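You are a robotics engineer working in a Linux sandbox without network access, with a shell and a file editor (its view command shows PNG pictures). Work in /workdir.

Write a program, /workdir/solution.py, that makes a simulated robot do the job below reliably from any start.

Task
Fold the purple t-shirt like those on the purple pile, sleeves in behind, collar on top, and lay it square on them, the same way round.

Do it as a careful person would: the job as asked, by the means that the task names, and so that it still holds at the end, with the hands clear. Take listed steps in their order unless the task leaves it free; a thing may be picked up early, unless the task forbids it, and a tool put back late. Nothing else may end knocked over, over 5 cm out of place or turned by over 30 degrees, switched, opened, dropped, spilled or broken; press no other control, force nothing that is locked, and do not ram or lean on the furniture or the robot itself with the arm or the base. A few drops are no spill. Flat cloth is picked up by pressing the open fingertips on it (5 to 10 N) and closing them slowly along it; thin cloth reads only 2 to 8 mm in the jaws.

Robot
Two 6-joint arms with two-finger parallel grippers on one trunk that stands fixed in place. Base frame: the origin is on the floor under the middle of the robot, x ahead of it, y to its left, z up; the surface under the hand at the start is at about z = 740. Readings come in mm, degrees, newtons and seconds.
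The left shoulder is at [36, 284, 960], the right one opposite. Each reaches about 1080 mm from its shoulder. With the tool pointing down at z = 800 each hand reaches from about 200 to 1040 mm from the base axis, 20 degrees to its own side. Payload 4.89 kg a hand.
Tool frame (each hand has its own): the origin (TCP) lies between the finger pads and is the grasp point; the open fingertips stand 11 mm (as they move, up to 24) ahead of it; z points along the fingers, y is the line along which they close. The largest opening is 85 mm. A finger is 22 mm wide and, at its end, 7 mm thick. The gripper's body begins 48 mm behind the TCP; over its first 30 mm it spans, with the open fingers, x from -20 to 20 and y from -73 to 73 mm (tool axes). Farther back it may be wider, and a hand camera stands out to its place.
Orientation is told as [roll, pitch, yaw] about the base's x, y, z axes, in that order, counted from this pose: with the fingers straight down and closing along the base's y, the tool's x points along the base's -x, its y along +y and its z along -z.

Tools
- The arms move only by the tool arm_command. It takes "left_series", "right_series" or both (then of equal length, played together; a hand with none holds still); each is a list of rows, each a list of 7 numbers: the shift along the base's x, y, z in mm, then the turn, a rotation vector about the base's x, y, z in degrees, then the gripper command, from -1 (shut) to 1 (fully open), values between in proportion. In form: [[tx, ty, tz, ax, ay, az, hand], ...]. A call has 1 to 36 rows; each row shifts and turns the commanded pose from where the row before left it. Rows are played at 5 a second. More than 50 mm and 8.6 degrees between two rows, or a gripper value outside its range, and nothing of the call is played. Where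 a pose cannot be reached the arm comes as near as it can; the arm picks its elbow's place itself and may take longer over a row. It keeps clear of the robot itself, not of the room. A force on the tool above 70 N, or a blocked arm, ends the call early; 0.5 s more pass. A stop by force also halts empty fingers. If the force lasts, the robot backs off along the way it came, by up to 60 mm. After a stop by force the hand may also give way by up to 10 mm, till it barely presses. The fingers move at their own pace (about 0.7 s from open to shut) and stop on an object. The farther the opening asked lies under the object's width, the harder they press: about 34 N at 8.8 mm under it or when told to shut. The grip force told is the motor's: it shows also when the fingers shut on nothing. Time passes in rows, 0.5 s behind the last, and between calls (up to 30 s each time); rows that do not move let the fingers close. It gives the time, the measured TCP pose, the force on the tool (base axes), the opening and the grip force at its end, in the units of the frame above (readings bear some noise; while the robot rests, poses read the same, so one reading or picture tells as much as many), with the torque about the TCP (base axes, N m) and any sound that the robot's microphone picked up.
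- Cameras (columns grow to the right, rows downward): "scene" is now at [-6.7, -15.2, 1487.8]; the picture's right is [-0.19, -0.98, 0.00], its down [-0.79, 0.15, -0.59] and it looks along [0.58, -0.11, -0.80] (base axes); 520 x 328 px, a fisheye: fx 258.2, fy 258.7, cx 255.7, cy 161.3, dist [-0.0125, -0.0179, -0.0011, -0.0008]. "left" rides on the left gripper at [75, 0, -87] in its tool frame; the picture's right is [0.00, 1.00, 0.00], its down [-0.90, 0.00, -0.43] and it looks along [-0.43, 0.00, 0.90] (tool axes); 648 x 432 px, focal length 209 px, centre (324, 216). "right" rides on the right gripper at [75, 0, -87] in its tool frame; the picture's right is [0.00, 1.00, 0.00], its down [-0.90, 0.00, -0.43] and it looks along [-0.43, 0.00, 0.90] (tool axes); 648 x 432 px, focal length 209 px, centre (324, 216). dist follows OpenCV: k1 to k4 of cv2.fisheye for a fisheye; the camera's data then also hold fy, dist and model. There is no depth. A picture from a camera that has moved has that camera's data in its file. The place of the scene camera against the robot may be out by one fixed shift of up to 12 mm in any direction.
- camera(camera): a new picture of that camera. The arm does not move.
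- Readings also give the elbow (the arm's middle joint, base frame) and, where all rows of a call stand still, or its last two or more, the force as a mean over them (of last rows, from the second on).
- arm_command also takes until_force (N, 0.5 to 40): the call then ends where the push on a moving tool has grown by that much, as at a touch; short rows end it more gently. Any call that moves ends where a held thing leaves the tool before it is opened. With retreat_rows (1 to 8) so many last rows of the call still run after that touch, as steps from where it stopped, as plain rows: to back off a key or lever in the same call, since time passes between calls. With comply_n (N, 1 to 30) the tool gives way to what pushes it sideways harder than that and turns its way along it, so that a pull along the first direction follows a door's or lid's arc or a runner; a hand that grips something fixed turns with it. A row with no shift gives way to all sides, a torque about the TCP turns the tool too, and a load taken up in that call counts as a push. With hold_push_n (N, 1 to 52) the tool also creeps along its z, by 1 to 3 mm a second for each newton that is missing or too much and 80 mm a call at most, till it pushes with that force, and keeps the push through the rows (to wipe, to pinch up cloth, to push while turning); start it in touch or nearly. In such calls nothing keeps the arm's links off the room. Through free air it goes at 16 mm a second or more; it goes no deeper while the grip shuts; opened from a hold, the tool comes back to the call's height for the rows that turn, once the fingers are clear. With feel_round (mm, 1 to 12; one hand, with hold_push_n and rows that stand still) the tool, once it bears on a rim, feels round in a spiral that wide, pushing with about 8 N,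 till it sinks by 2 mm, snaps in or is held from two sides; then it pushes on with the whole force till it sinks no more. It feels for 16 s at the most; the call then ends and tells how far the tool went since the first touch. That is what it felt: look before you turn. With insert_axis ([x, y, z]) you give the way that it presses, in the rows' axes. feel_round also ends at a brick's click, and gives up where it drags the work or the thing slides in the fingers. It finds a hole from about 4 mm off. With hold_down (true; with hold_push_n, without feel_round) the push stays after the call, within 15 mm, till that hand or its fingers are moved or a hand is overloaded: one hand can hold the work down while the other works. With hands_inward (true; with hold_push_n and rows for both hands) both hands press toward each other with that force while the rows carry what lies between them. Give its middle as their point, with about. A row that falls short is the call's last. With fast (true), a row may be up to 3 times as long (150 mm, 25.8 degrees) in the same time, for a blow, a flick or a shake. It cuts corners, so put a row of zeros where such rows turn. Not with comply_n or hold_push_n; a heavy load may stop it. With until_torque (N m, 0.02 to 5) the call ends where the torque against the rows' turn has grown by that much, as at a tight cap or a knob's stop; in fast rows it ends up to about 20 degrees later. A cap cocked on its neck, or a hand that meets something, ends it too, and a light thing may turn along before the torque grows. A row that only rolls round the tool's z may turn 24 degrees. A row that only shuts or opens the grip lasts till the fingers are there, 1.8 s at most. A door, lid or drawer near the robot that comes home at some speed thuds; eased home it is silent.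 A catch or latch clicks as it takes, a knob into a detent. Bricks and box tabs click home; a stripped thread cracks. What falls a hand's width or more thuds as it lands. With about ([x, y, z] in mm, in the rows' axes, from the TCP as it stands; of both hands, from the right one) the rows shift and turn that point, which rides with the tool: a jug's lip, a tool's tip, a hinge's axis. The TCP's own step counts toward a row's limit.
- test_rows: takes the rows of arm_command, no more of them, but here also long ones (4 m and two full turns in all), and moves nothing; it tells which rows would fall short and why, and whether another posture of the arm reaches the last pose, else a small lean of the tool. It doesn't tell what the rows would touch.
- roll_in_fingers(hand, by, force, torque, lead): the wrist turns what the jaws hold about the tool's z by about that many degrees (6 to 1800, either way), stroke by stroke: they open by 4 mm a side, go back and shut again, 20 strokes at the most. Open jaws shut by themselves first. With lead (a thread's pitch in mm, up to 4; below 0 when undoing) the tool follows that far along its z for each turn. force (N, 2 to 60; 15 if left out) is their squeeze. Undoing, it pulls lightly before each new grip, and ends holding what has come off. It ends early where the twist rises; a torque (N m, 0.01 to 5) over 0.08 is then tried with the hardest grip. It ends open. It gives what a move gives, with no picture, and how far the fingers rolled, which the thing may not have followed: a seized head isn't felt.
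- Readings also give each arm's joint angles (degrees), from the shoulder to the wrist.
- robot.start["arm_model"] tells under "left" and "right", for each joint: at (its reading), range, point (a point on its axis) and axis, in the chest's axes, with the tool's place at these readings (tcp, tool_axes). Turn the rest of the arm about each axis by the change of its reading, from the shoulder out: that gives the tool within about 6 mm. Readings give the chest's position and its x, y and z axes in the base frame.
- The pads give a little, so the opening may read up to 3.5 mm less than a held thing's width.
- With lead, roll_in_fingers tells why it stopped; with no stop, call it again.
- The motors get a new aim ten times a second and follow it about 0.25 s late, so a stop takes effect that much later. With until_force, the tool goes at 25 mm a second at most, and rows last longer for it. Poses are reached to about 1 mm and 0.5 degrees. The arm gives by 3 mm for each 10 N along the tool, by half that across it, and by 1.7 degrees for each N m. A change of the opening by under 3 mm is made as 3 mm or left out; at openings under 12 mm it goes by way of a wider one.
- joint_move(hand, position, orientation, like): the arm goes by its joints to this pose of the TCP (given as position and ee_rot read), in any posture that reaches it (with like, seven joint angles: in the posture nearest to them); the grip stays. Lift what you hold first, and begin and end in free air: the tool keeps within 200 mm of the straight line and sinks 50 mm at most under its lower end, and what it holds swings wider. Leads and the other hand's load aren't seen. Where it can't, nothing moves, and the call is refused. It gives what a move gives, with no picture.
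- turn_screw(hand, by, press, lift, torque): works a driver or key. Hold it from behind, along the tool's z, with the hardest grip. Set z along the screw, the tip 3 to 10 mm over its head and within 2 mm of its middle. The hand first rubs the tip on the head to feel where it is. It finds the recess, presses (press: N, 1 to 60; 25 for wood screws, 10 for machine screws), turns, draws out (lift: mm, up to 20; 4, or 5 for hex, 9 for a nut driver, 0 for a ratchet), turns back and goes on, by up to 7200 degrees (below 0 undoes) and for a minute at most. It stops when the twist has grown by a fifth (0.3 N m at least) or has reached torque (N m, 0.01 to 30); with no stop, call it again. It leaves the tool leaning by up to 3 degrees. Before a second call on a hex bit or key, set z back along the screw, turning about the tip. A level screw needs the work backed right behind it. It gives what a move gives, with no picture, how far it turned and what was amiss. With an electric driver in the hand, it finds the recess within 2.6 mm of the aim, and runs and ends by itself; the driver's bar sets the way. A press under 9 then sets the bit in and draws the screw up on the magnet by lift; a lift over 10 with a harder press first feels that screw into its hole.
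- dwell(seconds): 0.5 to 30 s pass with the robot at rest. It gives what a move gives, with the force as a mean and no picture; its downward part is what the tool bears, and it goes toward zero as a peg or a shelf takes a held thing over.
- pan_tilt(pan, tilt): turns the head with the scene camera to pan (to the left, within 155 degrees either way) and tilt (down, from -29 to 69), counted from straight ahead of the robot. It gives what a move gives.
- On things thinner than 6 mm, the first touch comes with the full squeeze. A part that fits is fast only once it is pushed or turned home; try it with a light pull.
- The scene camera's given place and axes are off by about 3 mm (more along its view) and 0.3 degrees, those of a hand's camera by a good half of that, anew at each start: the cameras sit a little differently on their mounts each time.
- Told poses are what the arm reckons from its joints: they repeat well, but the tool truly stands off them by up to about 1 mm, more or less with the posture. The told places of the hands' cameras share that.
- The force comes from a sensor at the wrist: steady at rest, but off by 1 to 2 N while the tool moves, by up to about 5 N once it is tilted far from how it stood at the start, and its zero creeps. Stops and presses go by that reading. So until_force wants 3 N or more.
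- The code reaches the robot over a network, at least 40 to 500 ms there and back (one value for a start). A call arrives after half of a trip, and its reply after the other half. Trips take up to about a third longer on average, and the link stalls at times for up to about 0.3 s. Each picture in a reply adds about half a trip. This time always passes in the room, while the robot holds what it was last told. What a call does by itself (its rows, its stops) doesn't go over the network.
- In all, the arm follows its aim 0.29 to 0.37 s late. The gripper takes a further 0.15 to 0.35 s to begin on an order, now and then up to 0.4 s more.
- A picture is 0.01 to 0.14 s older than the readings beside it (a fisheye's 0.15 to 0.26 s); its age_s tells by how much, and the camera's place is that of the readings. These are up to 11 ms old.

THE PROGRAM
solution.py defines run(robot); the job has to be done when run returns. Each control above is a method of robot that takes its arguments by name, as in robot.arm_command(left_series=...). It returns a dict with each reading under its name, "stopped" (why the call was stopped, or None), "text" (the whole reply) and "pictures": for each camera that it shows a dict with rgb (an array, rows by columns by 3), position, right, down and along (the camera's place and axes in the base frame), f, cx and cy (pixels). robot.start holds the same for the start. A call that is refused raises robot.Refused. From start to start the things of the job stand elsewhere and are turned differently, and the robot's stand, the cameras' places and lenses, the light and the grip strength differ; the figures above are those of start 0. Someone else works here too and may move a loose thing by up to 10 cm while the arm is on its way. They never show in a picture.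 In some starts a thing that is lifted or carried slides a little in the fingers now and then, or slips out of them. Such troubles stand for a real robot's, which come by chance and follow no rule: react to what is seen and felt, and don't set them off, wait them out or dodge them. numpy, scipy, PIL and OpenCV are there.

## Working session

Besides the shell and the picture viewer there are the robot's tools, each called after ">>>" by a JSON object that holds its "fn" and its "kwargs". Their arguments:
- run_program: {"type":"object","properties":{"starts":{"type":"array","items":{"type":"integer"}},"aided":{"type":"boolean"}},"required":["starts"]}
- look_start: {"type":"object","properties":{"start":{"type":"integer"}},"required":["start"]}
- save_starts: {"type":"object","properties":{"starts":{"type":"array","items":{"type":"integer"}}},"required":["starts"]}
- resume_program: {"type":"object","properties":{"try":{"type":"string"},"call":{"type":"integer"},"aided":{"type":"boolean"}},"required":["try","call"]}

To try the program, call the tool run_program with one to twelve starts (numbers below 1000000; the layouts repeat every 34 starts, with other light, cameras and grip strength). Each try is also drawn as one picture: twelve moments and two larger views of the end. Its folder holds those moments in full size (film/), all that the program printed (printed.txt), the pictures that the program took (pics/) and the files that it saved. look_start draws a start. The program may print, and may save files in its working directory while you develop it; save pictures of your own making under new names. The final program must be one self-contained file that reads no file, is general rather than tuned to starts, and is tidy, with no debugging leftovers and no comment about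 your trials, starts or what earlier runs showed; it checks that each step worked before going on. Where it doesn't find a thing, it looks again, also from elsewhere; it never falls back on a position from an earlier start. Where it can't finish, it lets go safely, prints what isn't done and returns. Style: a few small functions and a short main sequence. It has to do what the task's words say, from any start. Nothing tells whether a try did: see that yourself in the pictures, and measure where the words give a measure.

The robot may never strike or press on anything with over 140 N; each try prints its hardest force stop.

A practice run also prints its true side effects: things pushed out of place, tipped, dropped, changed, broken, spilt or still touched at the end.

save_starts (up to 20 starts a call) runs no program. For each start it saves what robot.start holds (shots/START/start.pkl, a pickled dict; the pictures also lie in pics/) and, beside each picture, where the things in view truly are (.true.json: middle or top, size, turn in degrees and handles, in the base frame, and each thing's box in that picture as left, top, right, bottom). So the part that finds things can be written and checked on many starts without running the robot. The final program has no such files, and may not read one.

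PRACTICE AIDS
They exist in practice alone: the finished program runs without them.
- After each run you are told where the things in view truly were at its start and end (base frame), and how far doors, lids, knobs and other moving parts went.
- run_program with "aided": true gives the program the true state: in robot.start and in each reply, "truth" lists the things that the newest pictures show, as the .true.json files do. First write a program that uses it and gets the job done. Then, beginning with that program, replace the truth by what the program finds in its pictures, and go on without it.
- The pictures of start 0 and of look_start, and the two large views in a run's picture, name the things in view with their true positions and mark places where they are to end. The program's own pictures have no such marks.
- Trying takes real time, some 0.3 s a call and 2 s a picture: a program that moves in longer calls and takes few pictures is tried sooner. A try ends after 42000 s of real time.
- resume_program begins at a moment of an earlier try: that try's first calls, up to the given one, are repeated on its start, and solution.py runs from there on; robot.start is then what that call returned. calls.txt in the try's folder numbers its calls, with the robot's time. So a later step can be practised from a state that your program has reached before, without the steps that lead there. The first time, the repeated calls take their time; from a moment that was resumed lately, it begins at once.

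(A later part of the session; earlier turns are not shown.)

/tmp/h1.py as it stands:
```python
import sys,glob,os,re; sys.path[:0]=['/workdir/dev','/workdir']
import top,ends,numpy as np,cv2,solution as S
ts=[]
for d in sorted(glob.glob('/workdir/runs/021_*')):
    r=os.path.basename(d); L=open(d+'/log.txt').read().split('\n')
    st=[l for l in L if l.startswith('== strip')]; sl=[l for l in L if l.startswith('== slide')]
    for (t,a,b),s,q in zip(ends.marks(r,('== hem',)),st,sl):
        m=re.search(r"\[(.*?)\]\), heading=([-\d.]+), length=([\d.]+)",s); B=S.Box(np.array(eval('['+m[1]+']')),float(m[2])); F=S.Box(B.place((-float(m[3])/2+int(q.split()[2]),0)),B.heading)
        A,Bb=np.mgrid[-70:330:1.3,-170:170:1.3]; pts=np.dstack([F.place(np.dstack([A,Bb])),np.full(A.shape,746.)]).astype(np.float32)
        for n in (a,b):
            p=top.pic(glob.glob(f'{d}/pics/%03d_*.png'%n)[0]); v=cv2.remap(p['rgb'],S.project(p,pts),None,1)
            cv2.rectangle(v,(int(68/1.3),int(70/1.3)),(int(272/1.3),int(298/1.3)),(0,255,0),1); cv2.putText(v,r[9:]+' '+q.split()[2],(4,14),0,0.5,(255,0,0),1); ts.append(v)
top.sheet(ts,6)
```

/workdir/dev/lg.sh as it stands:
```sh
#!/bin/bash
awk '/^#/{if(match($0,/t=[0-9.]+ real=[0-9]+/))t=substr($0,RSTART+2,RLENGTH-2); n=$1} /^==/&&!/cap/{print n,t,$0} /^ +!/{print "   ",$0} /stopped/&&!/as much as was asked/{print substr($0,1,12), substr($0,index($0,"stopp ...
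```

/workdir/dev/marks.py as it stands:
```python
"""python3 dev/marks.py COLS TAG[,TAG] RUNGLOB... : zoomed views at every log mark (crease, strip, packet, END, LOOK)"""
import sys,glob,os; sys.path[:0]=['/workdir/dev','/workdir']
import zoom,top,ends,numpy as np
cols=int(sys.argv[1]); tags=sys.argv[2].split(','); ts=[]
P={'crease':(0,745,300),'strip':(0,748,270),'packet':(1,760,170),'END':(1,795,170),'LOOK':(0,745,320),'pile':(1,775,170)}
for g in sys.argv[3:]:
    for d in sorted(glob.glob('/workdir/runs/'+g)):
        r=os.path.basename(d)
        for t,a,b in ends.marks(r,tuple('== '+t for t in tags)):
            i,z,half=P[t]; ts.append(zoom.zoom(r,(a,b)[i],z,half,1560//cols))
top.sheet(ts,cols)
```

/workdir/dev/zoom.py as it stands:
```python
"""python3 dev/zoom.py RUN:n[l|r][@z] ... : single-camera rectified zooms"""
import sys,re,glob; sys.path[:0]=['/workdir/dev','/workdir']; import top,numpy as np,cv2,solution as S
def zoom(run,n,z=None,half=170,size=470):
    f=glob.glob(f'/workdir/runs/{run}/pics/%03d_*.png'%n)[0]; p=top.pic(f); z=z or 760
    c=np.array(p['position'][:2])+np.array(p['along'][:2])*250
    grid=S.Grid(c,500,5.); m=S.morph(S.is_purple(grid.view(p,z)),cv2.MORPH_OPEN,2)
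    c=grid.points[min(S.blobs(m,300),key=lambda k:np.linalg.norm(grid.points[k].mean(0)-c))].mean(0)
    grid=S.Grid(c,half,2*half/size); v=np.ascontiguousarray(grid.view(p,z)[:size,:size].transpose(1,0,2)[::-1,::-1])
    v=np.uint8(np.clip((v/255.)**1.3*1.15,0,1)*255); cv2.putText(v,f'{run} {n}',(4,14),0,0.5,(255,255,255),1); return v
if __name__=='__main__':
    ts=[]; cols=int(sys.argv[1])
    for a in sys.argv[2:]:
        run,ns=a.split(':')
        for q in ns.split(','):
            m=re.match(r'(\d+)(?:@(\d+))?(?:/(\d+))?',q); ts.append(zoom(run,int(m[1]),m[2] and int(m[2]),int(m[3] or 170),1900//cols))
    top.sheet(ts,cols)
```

View /tmp/m.png

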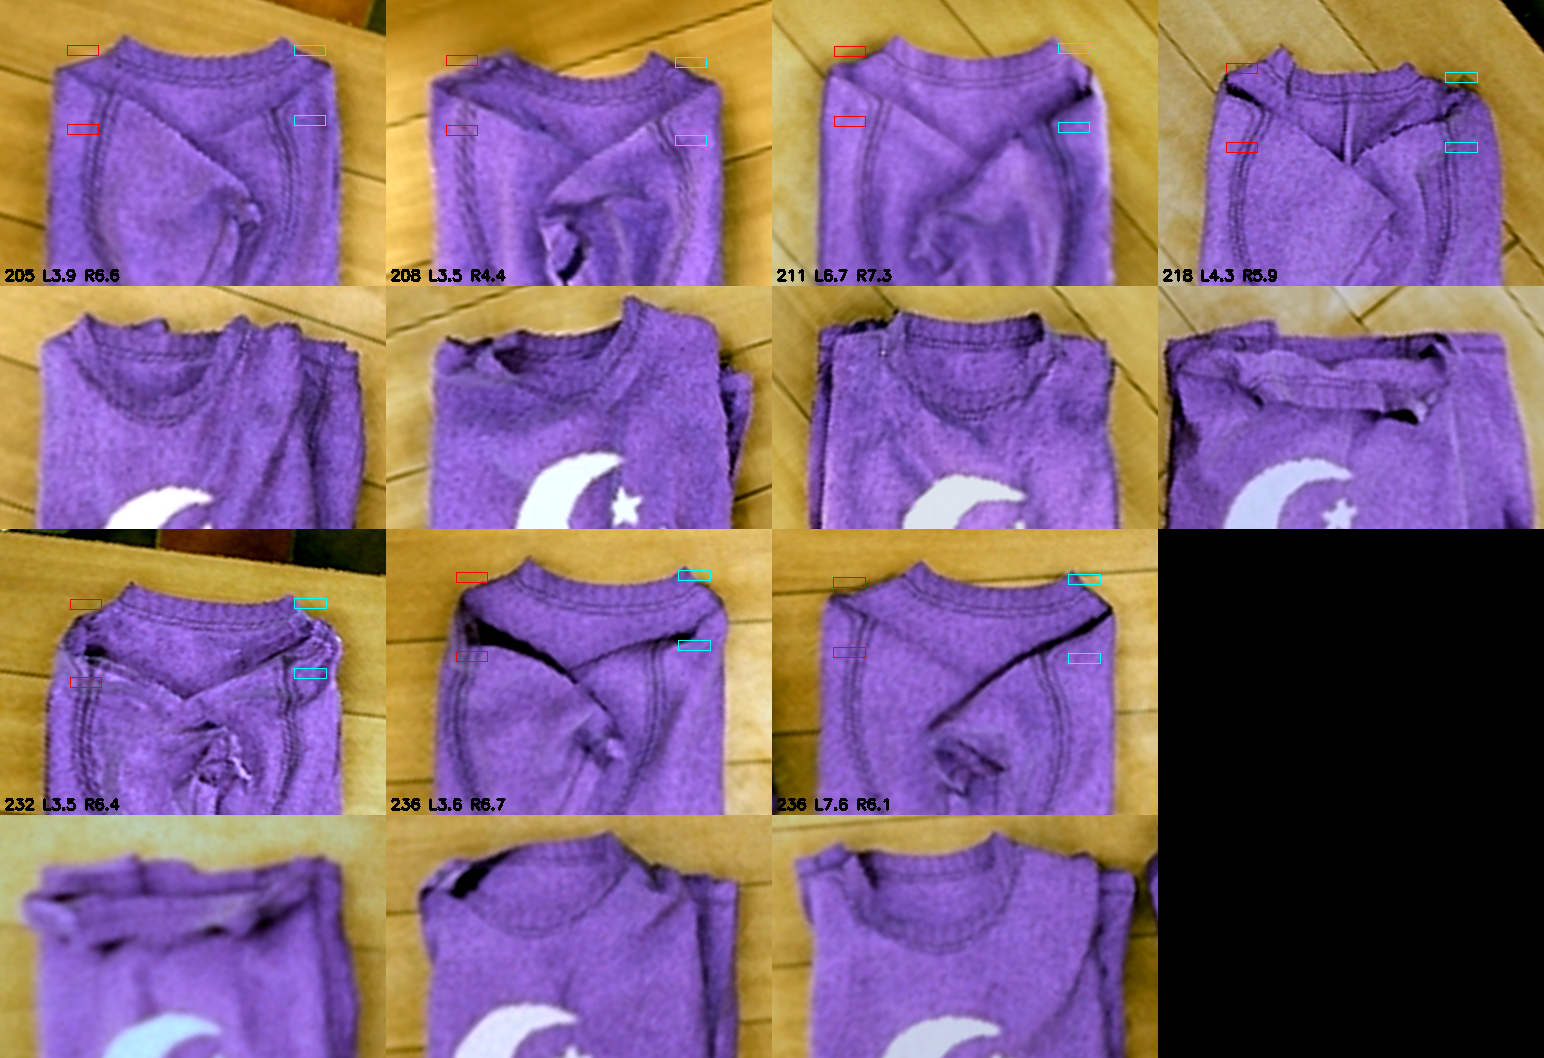

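```bash
cd /workdir; rm -f /tmp/m.png; python3 /tmp/h1.py; cat dev/op3.py; cat dev/ends.py | head -30; cat dev/top.py | head -30
```

```text
import glob,re,sys
sys.path[:0]=['/workdir']
import numpy as np,solution as S
from scipy.spatial.transform import Rotation as R
def hands(l):
    P=re.findall(r'[lr]\((.*?)\|(.*?)\|F.*?\|o ([-\d.]+)\)',l)
    return [np.array(p.split(),float)+22*R.from_euler('xyz',np.array(r.split(),float),degrees=True).apply([0,0,-1]) for p,r,_ in P],[float(o) for *_,o in P],[R.from_euler('xyz',np.array(r.split(),float),degrees=True).apply([0,0,-1]) for _,r,_ in P]
def truth(l):
    a,b=l.strip()[2:].split(' N '); return np.array([q.split() for q in a.split('|')],float),np.array(b.split()[:3],float),eval('{'+l.split('{',1)[1])
def box(s):
    m=re.search(r"\[(.*?)\]\), heading=([-\d.]+), length=([\d.]+), width=([\d.]+)",s); return S.Box(np.array(eval('['+m[1]+']')),float(m[2]),float(m[3]),float(m[4]))
def last(L,i,pre): return next(L[k] for k in range(i,-1,-1) if L[k].startswith(pre))
def nxt(L,i,pre,n=60): return next((k for k in range(i,min(i+n,len(L))) if L[k].startswith(pre)),None)
if __name__=='__main__':
  for g in sys.argv[1:]:
   for f in sorted(glob.glob(f'/workdir/runs/{g}/log.txt')):
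    L=open(f).read().split('\n')
    for i,l in enumerate(L):
        if not l.startswith('== strip'): continue
        j=nxt(L,i+1,'==')
        if j is None or not L[j].startswith('== slide'): continue
        B=box(l); F=S.Box(B.place((-B.length/2,0)),B.heading); C,N,_=truth(last(L,i,'     T')); H,o,_=hands(last(L,j,'#'))
        k=nxt(L,j,'== packet')
        if k is None: continue
        P=box(L[k]); C2,N2,D=truth(last(L,k,'     T')); r=next(m for m in range(j+1,k) if L[m].startswith('#') and len(hands(L[m])[1])==2 and min(hands(L[m])[1])>15); H2,_,Z=hands(L[r]); fl=last(L,k,'== faults') if any(x.startswith('== faults') for x in L[j:k]) else ''
        n=F.own(N); g=F.own(H); n2=P.own(N2); g2=P.own(H2); ln=[np.degrees(np.arcsin(P.axes()[0]@z[:2])) for z in Z]
        print(f[14:-8].replace('_start',' '),'L%3.0f neck %3.0f,%3.0f grips %3.0f,%3.0f %3.0f,%3.0f reads %.1f %.1f %s sl%s| pk %3.0fx%3.0f neck %3.0f,%3.0f z%2.0f grips %3.0f,%3.0f %3.0f,%3.0f lean %3.0f %3.0f hem %3.0f %3.0f top %2.0f'%(B.length,*n,*g.ravel(),*o,L[j].split()[-1][0],L[j].split()[2].ljust(3),P.length,P.width,*n2,N2[2]-740,*g2.ravel(),*ln,*P.own(C2[:2])[:,0],D['top_z']-740),re.sub(r' +',' ',fl[11:]).replace('creases','c'))
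"""python3 dev/ends.py BATCH starts : strip, packet, and both views on the pile"""
import sys,glob,os,re; sys.path[:0]=['/workdir/dev','/workdir']
import zoom,top,numpy as np
def marks(r,tags=('== strip','== packet','== END')):
    files={h:[int(os.path.basename(f)[:3]) for f in sorted(glob.glob(f'/workdir/runs/{r}/pics/*_{h}.png'))][1:] for h in('left','right')}
    k={'left':-1,'right':-1}; out=[]
    for l in open(f'/workdir/runs/{r}/log.txt'):
        m=re.match(r'#(\d+) camera (left|right)',l)
        if m: k[m[2]]+=1
        if l.startswith(tags): out.append((l.split()[1],files['left'][k['left']],files['right'][k['right']]))
    return out
if __name__=='__main__':
    ts=[]
    for n in sys.argv[2:]:
        r='%s_start%s'%(sys.argv[1],n); M={t:(a,b) for t,a,b in marks(r)}
        for t,i,z,half in(('strip',0,748,270),('packet',1,760,170),('END',0,795,170),('END',1,795,170)):
            ts.append(zoom.zoom(r,M[t][i],z,half,475) if t in M else np.zeros((475,475,3),np.uint8))
    top.sheet(ts,4)
"""top views of a run: python3 dev/top.py RUN  -> /tmp/m.png (each hand-camera look, rectified)"""
import sys,glob,json,os,re,numpy as np,cv2
from PIL import Image
sys.path.insert(0,'/workdir'); import solution as S
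def pic(f):
    d=json.load(open(f[:-4]+'.json')); d['rgb']=np.array(Image.open(f).convert('RGB')); return d
def tiles(run,half=300,step=1.5,last=None):
    fs=sorted(glob.glob(f'/workdir/runs/{run}/pics/*_left.png')); out=[]
    for f in fs[-last:] if last else fs:
        n=int(os.path.basename(f)[:3]); g=f.replace('%03d_left'%n,'%03d_right'%(n+1))
        if not os.path.exists(g): continue
        ps=[pic(f),pic(g)]
        c=np.mean([p['position'][:2] for p in ps],0)
        grid=S.Grid(c,500,5.); m=S.morph(S.is_purple(grid.view(ps[0],750))&S.is_purple(grid.view(ps[1],750)),cv2.MORPH_OPEN,2)
        b=S.blobs(m,50)
        if b: c=grid.points[min(b,key=lambda k:np.linalg.norm(grid.points[k].mean(0)-c))].mean(0)
        grid=S.Grid(c,half,step); z=790 if f==fs[-1] and len(sys.argv)>3 else 748
        vs=[grid.view(p,z) for p in ps]; w=np.linalg.norm(grid.points-ps[0]['position'][:2],axis=-1)<np.linalg.norm(grid.points-ps[1]['position'][:2],axis=-1)
        v=np.where(w[...,None],vs[0],vs[1]); v=np.ascontiguousarray(v.transpose(1,0,2)[::-1,::-1])
        cv2.putText(v,f'{run} {n}',(4,14),0,0.45,(255,255,255),1); out.append(v)
    return out
def sheet(ts,cols):
    while len(ts)%cols: ts.append(np.zeros_like(ts[0]))
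    Image.fromarray(np.vstack([np.hstack(ts[i:i+cols]) for i in range(0,len(ts),cols)])).save('/tmp/m.png')
if __name__=='__main__':
    sheet(tiles(sys.argv[1],step=1.2),3)
```

View /tmp/m.png

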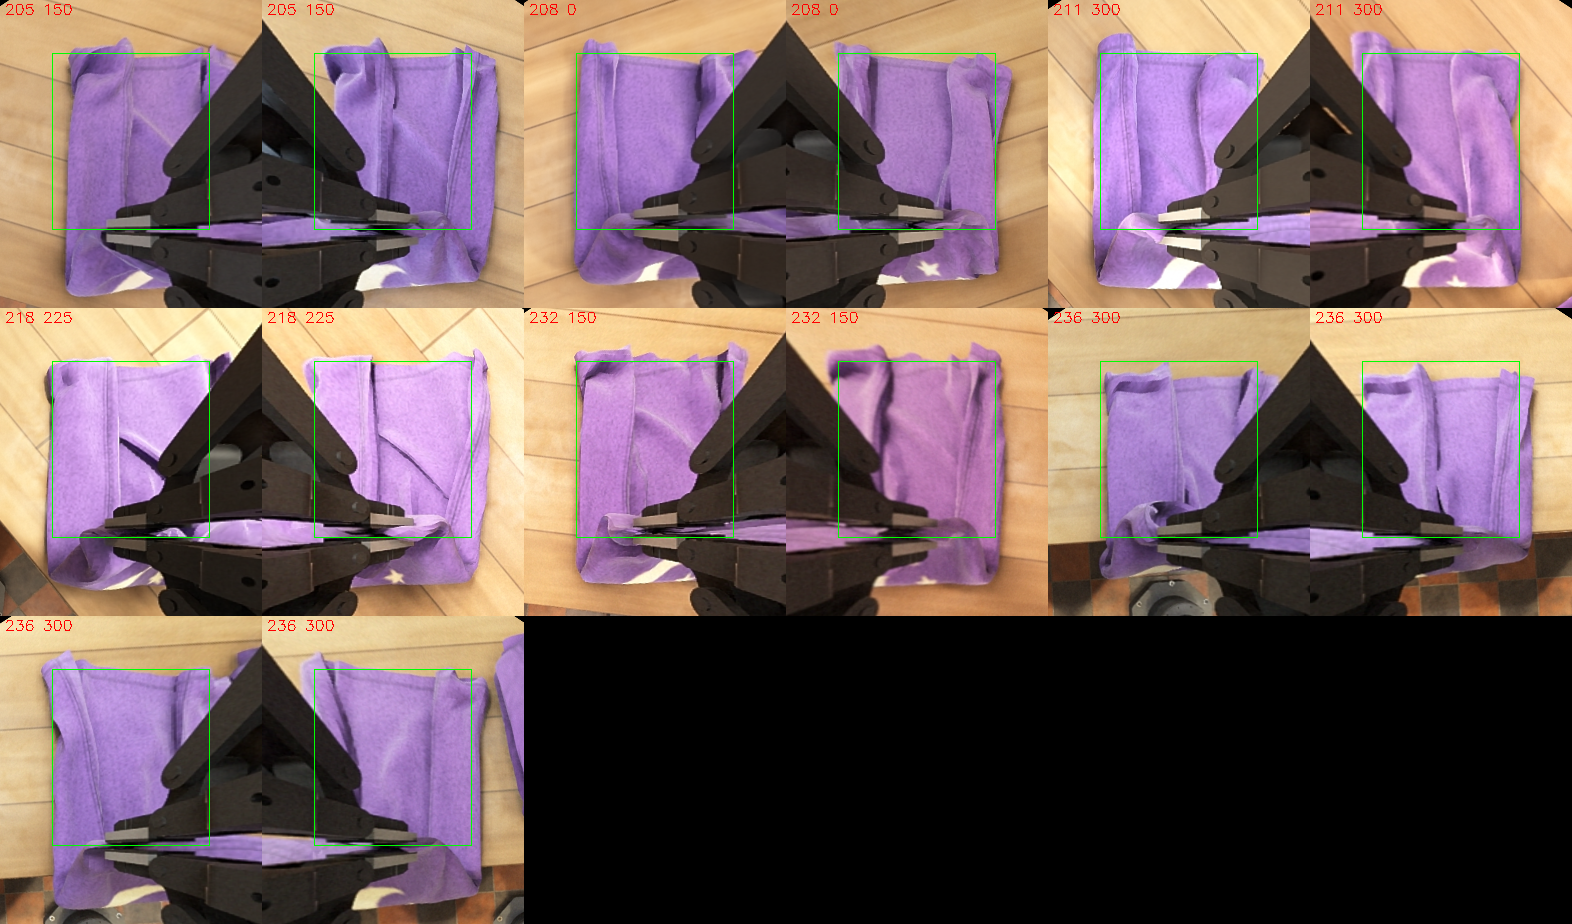

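```bash
cd /workdir; for r in 232 218 223; do echo "--- $r"; dev/lg.sh 021_start$r 170 | grep -v "^.* side -\?1 \[" | head -60; done
```

```text
--- 232
#16 45.7/81 pushed Box(([ 777.2, -449.1]), 307.64, length=211.59, width=195.38)
#16 45.7/81 LOOK area 33037.5 print 125.0 support 244 Box(([1101.7, -265.3]), 117.82)
#16 45.7/81 holds [(8.1, 510)]
#21 63.7/293 print pixels 46
#21 63.7/293 lay 1.3 Box(([ 460.1, -293.4]), 45) 1 1 237.25
#28 78.3/506 LOOK area 58306.25 print 0.0 support 348 Box(([ 437.7, -286.7]), 40.49)
#28 78.3/506 holds [(11.1, 510), (13.0, 510), (18.2, 510), (18.4, 510)]
#33 97.3/733 print pixels 6
#33 97.3/733 lay 15.8 Box(([ 760.5, -273.2]), 135) -1 1 487.44
#40 111.2/872 LOOK area 73318.75 print 0.0 support 354 Box(([ 537.9, -347.5]), 18.95)
#40 111.2/872 holds [(11.4, 510), (12.5, 510), (12.7, 510), (13.0, 510), (17.3, 510)]
#45 134.4/1170 print pixels 12
#45 134.4/1170 lay 16.8 Box(([ 778. , -255.4]), 135) -1 1 550.50
#52 148.5/1386 LOOK area 92531.25 print 0.0 support 794 Box(([ 744.2, -508.5]), 91.68)
#52 148.5/1386 holds [(2.8, 455), (4.4, 455), (8.9, 400), (10.9, 510), (11.7, 510)]
#57 164.7/1632 print pixels 389
#57 164.7/1632 lay 13.3 Box(([740.3, 27.2]), 225) -1 -1 226.70
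#64 181.6/1885 LOOK area 151300.0 print 4975.0 support 880 Box(([ 442.8, -274.5]), 46.18)
#64 181.6/1885 holds [(4.3, 400), (5.2, 490), (5.6, 490), (9.8, 455), (9.8, 510)]
#69 195.0/2110 print pixels 377
#69 195.0/2110 lay 9.5 Box(([ 725.1, -273.5]), 135) -1 -1 412.96
#76 207.8/2343 LOOK area 136025.0 print 5125.0 support 900 Box(([ 501.9, -358.8]), 44.02)
#76 207.8/2343 plan 5.48 Box(([ 989.5, -182.9]), 140) 1 ['left', 'right']
#78 219.9/2623 op1 reads [3.5, 3.8]
#85 233.8/2881 crease 0.03 -121 bent 0.6
#85 233.8/2881 second: nape [448. 92.] 0.89 seam 241 hem -3 tip [371. 264.] creases 0.02
#85 233.8/2881 grips ('left', 'right') [356. 149. 19. 34.] [ 345. -122. 19. -15.]
#94 254.6/3240 strip Box(([827.4, -32.8]), 141.84, length=448.51, width=203.53) out 10.0 off [225.8 3.6] widths [197. 206. 209. 205. 200.]
#96 264.9/3446 slide 150 held {'left': array([419.7, -82.8]), 'right': array([413.4, 76. ])} op3 reads {'left': 3.5, 'right': 6.4} op2 side right
#99 268.1/3541 hem 662.96 None
#106 277.2/3754 faults: moon [-48. 10.] turn 4 out 5 creases 0.12
#106 277.2/3754 packet Box(([811.6, -25.2]), 318.67, length=207.19, width=218.93) []
#106 277.2/3754 TROUBLE the shirt is not folded square
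#113 283.6/3763 LOOK area 45131.25 print 4956.25 support 158 Box(([543.9, 218.9]), -43.89)
#115 295.0/4134 apart reads [4.5, 5.1]
#117 300.3/4263 TROUBLE the cloth slipped
#128 320.5/4568 LOOK area 44268.75 print 1625.0 support 249 Box(([1014.8, -1.2]), 207.46)
#128 320.5/4568 holds [(8.2, 510), (11.6, 510), (12.2, 510)]
#133 333.2/4832 print pixels 6
#133 333.2/4832 lay 19.2 Box(([ 389.4, -294. ]), 45) 1 1 393.84
#140 348.1/5115 LOOK area 82218.75 print 2556.25 support 446 Box(([ 553.2, -504.6]), 125.50)
#146 367.8/5279 pushed Box(([ 591. , -224.8]), 306.71, length=212.15, width=196.29)
#151 376.2/5287 pushed Box(([ 566. , -233.1]), 301.30, length=212.63, width=196.07)
#156 389.4/5298 pushed Box(([ 588.8, -252.1]), 304.70, length=211.79, width=196.12)
--- 218
#10 20.2/45 LOOK area 34612.5 print 112.5 support 289 Box(([1056.8, -300.8]), 138.67)
#10 20.2/45 holds [(8.6, 510)]
#15 35.4/304 print pixels 622
#15 35.4/304 lay 0.5 Box(([967.2, 12.6]), 180) -1 -1 282.62
#22 48.7/499 LOOK area 117268.75 print 3443.75 support 491 Box(([621.1, 131.2]), -26.65)
#22 48.7/499 holds [(5.3, 490), (8.6, 400), (9.1, 400), (11.0, 510), (11.0, 510)]
#27 63.6/655 print pixels 15
#27 63.6/655 lay 1.3 Box(([678.6, 377.3]), -75) 1 1 236.54
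#34 80.8/815 LOOK area 132925.0 print 0.0 support 553 Box(([667.9, 432.6]), 297.77)
#34 80.8/815 holds [(11.3, 510), (11.4, 510), (13.2, 510), (18.8, 510)]
#39 95.9/989 print pixels 693
#39 95.9/989 lay 0.4 Box(([967.2, 12.6]), 180) -1 -1 291.27
#46 109.4/1137 LOOK area 139850.0 print 4637.5 support 592 Box(([581.3, 26.3]), 347.79)
#46 109.4/1137 holds [(3.8, 490), (7.4, 400), (10.5, 510), (11.0, 510), (13.3, 510)]
#51 122.7/1313 print pixels 19
#51 122.7/1313 lay 2.6 Box(([491.6, 20.2]), 0) 1 1 300.28
#58 135.7/1471 LOOK area 157168.75 print 4418.75 support 727 Box(([456.1, 20.2]), -0.39)
#58 135.7/1471 plan 10.08 Box(([ 801.4, -243.6]), 130) -1 ['left', 'right']
#60 149.2/1614 op1 reads [3.3, 5.0]
#68 168.6/1928 crease -0.01 111 bent 3.2
#68 168.6/1928 second: nape [433. 107.] 0.93 seam 217 hem -34 tip [ 369. -240.] creases 0.03
#68 168.6/1928 TROUBLE the open side does not lie flat
#75 175.1/1936 LOOK area 125356.25 print 0.0 support 560 Box(([ 802.7, -280.2]), 125.95)
#75 175.1/1936 holds [(1.4, 455), (2.9, 455), (4.4, 400), (7.3, 400), (8.5, 490)]
#80 188.3/2145 print pixels 550
#80 188.3/2145 lay 1.1 Box(([ 823.7, -167.8]), 105) -1 -1 222.41
#87 202.7/2519 LOOK area 128137.5 print 3943.75 support 545 Box(([675.5, 220.4]), -69.78)
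#87 202.7/2519 holds [(5.0, 400), (6.0, 490), (7.4, 400), (9.6, 455), (10.3, 510)]
#92 216.8/2818 print pixels 2
#92 216.8/2818 lay 0.2 Box(([516.5, 21.1]), 0) 1 1 417.21
#99 231.0/3063 LOOK area 139356.25 print 0.0 support 911 Box(([600.5, 255.2]), 270.88)
#99 231.0/3063 holds [(1.6, 455), (2.5, 400), (2.8, 455), (7.9, 490), (8.1, 490)]
#104 245.6/3270 print pixels 583
#104 245.6/3270 lay 1.0 Box(([ 822.7, -142.8]), 105) -1 -1 216.34
#111 260.6/3489 LOOK area 154562.5 print 3387.5 support 980 Box(([715.9, 277.8]), -75.23)
#111 260.6/3489 plan 3.61 Box(([854.4, 358.7]), 230) 1 ['right', 'left']
#113 272.8/3662 op1 reads [2.3, 3.6]
#120 289.9/3945 crease 0.03 -128 bent 1.6
#120 289.9/3945 second: nape [447. 117.] 0.93 seam 229 hem -1 tip [365. 247.] creases 0.10
#120 289.9/3945 grips ('right', 'left') [352. 142. 21. 8.] [ 345. -124. 21. 11.]
#129 307.3/4206 strip Box(([708. , 202.1]), 230.57, length=448.76, width=214.51) out 14.0 off [227.4 3.2] widths [217. 221. 221. 209. 203.]
#131 314.9/4304 slide 225 held {'left': array([416. , -79.1]), 'right': array([419.8, 76.1])} op3 reads {'left': 4.3, 'right': 5.9} op2 side right
#134 318.6/4392 hem 665.96 None
#141 327.1/4557 faults: moon [-40. 32.] turn 8 out 10 creases 0.09
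#141 327.1/4557 packet Box(([664.3, 115.3]), 411.80, length=208.62, width=255.38) ['its collar is out of place']
#141 327.1/4557 TROUBLE the shirt is not folded square
#148 333.2/4568 LOOK area 52887.5 print 3931.25 support 214 Box(([ 470. , -178.4]), 72.95)
#150 343.5/4847 apart reads [3.3, 3.3]
#153 350.1/5030 print pixels 606
#153 350.1/5030 lay 1.0 Box(([ 798.7, -168.7]), 105) -1 -1 196.57
#160 363.9/5345 LOOK area 75581.25 print 4425.0 support 183 Box(([793.4, 256.4]), 278.37)
#166 378.6/5358 pushed Box(([ 797.4, -459.5]), 354.22, length=212.14, width=194.15)
--- 223
#10 20.9/51 LOOK area 33881.25 print 312.5 support 253 Box(([882.2, 197.2]), 147.98)
#10 20.9/51 holds [(8.3, 510)]
#15 42.2/415 print pixels 648
#15 42.2/415 lay 0.3 Box(([857., 276.]), 165) -1 -1 294.39
#22 57.2/668 LOOK area 114537.5 print 4693.75 support 409 Box(([579.1, 488.7]), -44.92)
#22 57.2/668 holds [(9.0, 490), (11.2, 400), (12.1, 400), (13.0, 510), (13.0, 510)]
#27 72.0/815 print pixels 1
#27 72.0/815 lay 6.5 Box(([582., 501.]), -60) 1 1 266.99
#34 86.8/987 LOOK area 150306.25 print 5237.5 support 807 Box(([576.6, 531.3]), 289.85)
#34 86.8/987 holds [(4.4, 455), (7.8, 400), (10.1, 400), (10.9, 510), (11.7, 510)]
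#39 103.2/1136 print pixels 527
#39 103.2/1136 lay 7.0 Box(([832., 326.]), 165) -1 -1 252.15
#46 122.7/1354 LOOK area 161637.5 print 5118.75 support 1073 Box(([421.9, 446.8]), -14.26)
#46 122.7/1354 holds [(3.8, 400), (4.2, 490), (6.1, 455), (10.1, 510), (10.2, 510)]
#51 139.8/1481 print pixels 3
#51 139.8/1481 lay 0.3 Box(([407., 501.]), -15) 1 1 436.31
#58 154.8/1653 LOOK area 162906.25 print 4800.0 support 1252 Box(([600.5, 656.4]), 248.62)
#58 154.8/1653 holds [(2.7, 400), (6.4, 455), (6.9, 455), (9.3, 510), (11.0, 510)]
#63 172.9/1998 print pixels 491
#63 172.9/1998 lay 0.2 Box(([857., 376.]), 165) -1 -1 424.51
#70 187.4/2269 LOOK area 158487.5 print 5256.25 support 1184 Box(([774.8, 615.5]), 259.85)
#70 187.4/2269 holds [(3.0, 455), (3.4, 455), (3.7, 400), (7.7, 400), (9.6, 510)]
#75 202.6/2526 print pixels 25
#75 202.6/2526 lay 9.8 Box(([457., 501.]), -30) 1 1 233.32
#82 220.0/2807 LOOK area 159725.0 print 5143.75 support 1079 Box(([818.1, 257.4]), 148.93)
#82 220.0/2807 plan 12.67 Box(([857., 51.]), 120) 1 ['left', 'right']
#84 229.0/2917 op1 reads [3.2, 3.2]
#91 243.4/3178 crease 0.06 -132 bent 2.5
#91 243.4/3178 second: nape [471. 93.] 0.85 seam 268 hem 19 tip [349. 239.] creases 0.32
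#91 243.4/3178 TROUBLE the open side does not lie flat
#98 251.6/3188 LOOK area 132112.5 print 0.0 support 566 Box(([831.6, 46.3]), 112.90)
#98 251.6/3188 holds [(5.0, 490), (10.0, 400), (10.1, 510), (10.3, 510), (10.5, 510)]
#103 266.9/3379 print pixels 2
#103 266.9/3379 lay 7.4 Box(([407., 451.]), -15) 1 1 300.16
#110 281.8/3609 LOOK area 117956.25 print 4543.75 support 283 Box(([304.8, 415.3]), 370.09)
#110 281.8/3609 holds [(12.9, 510), (13.8, 510), (18.0, 510), (22.6, 490)]
#115 299.4/3861 print pixels 3
#115 299.4/3861 lay 0.3 Box(([432., 451.]), -30) 1 1 244.54
#122 316.3/4166 LOOK area 112075.0 print 5068.75 support 136 Box(([654.1, 609. ]), 255.11)
#122 316.3/4166 holds [(4.7, 455), (9.9, 510), (10.4, 400), (10.8, 510), (11.4, 400)]
#127 330.8/4361 print pixels 5
#127 330.8/4361 lay 9.8 Box(([457., 476.]), -30) 1 1 211.98
#134 346.4/4571 LOOK area 121693.75 print 5356.25 support 388 Box(([758.5, 253.7]), 143.89)
#134 346.4/4571 holds [(8.4, 490), (10.2, 510), (11.4, 510), (18.7, 400), (19.8, 455)]
#139 365.6/4988 print pixels 207
#139 365.6/4988 lay 10.0 Box(([882., 326.]), 165) -1 -1 305.31
#146 382.8/5342 LOOK area 136275.0 print 4243.75 support 748 Box(([903.8, 318.4]), 166.81)
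```

```bash
cd /workdir; cat dev/plans.py; cat /tmp/t1.py; cat dev/cyc.py; rm -f /tmp/m.png; python3 dev/marks.py 10 LOOK '021_*'
```

```text
import sys,time;sys.path[:0]=['/workdir/dev','/workdir/mock','/workdir']
from layouts import all_layouts,canvas,px,mont
import numpy as np,cv2,solution as S
from multiprocessing import Pool
K=7.
def draw(im,frame,poly,col): cv2.polylines(im,[px(frame.place(poly),K)],True,col,1)
def lay(bench,hang,width,side):
    return S.plan_lay(bench,hang,width,side)
def one(n):
    l=all_layouts()[n]; t=time.time(); b=S.Bench(S.Box(*l['table']),S.Box(l['pile'][0],l['pile'][1],215,200)); t=time.time()-t; ims=[]; txt=f'{n} t{t:.1f} '
    for hang,w in ((S.BY_ANY,460),(S.BY_HEM,330),(S.BY_SHOULDERS,220),(S.BY_SIDE,430)):
        im=canvas(l,K)
        for side,col in ((1,(0,120,0)),(-1,(0,0,0))):
            c,f=lay(b,hang,w,side); m=w/2+hang.margin; d=min(hang.depth,460)
            draw(im,f,[(0,m),(d,m),(d,-m),(0,-m)],col)
            for h,cc in zip(S.HANDS,((255,0,0),(0,0,255))): cv2.circle(im,px(f.place((0,side*S.SIDE[h]*w/2)),K),3,cc,-1)
            txt+='%5.1f'%c
        txt+=' |'; ims.append(im)
    for hand in S.HANDS:
        im=canvas(l,K)
        for side,col in ((1,(0,120,0)),(-1,(0,0,0))):
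            c,f=b.plans[hand,side]; draw(im,f,S.PATTERN[S.PATTERN[:,1]*side>-102],col); txt+='%5.1f'%c
        ims.append(im)
    return txt,ims
if __name__=='__main__':
    ns=[int(a) for a in sys.argv[1:]] or range(34)
    R=Pool(2).map(one,ns)
    print('any+- | hem | shoulders | side | left+- right+-')
    for t,_ in R: print(t)
    cv2.imwrite('/tmp/m.png',mont(sum((i for _,i in R),[]),6,None,[n for n in ns for _ in range(6)]))
import sys,time;sys.path[:0]=['/workdir/dev','/workdir/mock','/workdir']
from layouts import all_layouts
import numpy as np,solution as S
from multiprocessing import Pool
def one(n):
    l=all_layouts()[n]; T=S.Box(*l['table']); P=S.Box(l['pile'][0],l['pile'][1],215,200); t=time.time(); b=S.Bench(T,P); t=time.time()-t; txt=f'{n:2d} t{t:.1f} dock {P.own(b.dock.centre)[1]:4.0f} park {P.own(b.park.centre)[0]:4.0f} d {np.linalg.norm(b.dock.centre-S.BASE["left"]):4.0f}'
    for p in ([P] if b.park is P else [P,b.park]):
        txt+='\n    '*(p is not P)+' cramp %5.1f |'%b.plan_round(p)
        for hang,w in ((S.BY_ANY,300),(S.BY_HEM,300),(S.BY_SHOULDERS,220),(S.BY_SIDE,430)):
            txt+=''.join('%5.1f'%S.plan_lay(b,hang,w,side)[0] for side in (1,-1))+' |'
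        txt+=''.join('%5.1f'%b.plans[h,s][0] for h in S.HANDS for s in (1,-1))
    return txt
for t in Pool(2).map(one,[int(a) for a in sys.argv[1:]] or range(34)): print(t)
"""python3 dev/cyc.py COLS RUNGLOB... : every LOOK with table, pile and the pinch that followed"""
import sys,glob,os,re; sys.path[:0]=['/workdir/dev','/workdir']
import top,ends,numpy as np,cv2,solution as S
from scipy.spatial.transform import Rotation as R
def events(r):
    out=[]
    for l in open(f'/workdir/runs/{r}/log.txt'):
        if l.startswith('== LOOK'): out.append(dict(pinch=None,what='',T=T)); prev=None
        if l.startswith('     T'): T=l
        if not out: continue
        e=out[-1]
        if l.startswith('== holds'): e['what']=l[9:].split(')')[0].strip('[( ')
        if l.startswith('== plan'): e['what']='FOLD'
        if l.startswith('== apart'): e['what']='APART'
        m=re.findall(r'[lr]\((.*?)\|(.*?)\|F.*?\|o ([-\d.]+)\)',l)
        if l.startswith('#') and len(m)==2 and e['pinch'] is None and all(float(q[2])<15 for q in m):
            e['pinch']=[np.array(q[0].split(),float)+22*R.from_euler('xyz',np.array(q[1].split(),float),degrees=True).apply([0,0,-1]) for q in m]; e['reads']=[q[2] for q in m]
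    return out
def tiles(r,size,half=330):
    ts=[]; d='/workdir/runs/'+r
    for (t,a,b),e in zip(ends.marks(r,('== LOOK',)),events(r)):
        ps=[top.pic(glob.glob(f'{d}/pics/%03d_*.png'%n)[0]) for n in (a,b)]
        c=np.array(eval('{'+e['T'].split('{',1)[1])['centre'][:2]); grid=S.Grid(c,half,2*half/size)
        vs=[grid.view(p,745) for p in ps]; w=np.linalg.norm(grid.points-ps[0]['position'][:2],axis=-1)<np.linalg.norm(grid.points-ps[1]['position'][:2],axis=-1)
        v=np.ascontiguousarray(np.where(w[...,None],vs[0],vs[1])[:size,:size])
        for p,col in zip(e['pinch'] or [],((0,255,255),(255,0,0))): cv2.circle(v,tuple(int(x) for x in grid.pixels(p[:2])),5,col,2)
        for k,q in enumerate(e['T'].strip()[2:].split(' N ')[0].split('|')):
            if len(q.split())==3: cv2.circle(v,tuple(int(x) for x in grid.pixels(np.array(q.split()[:2],float))),2,(0,255,0) if k<2 else (255,255,0),-1)
        v=np.ascontiguousarray(v.transpose(1,0,2)[::-1,::-1]); cv2.putText(v,f"{r[9:]} {a} {e['what']} {' '.join(e.get('reads',[]))}",(4,14),0,0.42,(255,255,255),1); ts.append(v)
    return ts
if __name__=='__main__':
    cols=int(sys.argv[1]); ts=[]
    for g in sys.argv[2:]:
        for d in sorted(glob.glob('/workdir/runs/'+g)):
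            t=tiles(os.path.basename(d),1800//cols); ts+=t+[np.zeros_like(t[0])]*(-len(t)%cols)
    top.sheet(ts,cols)
```

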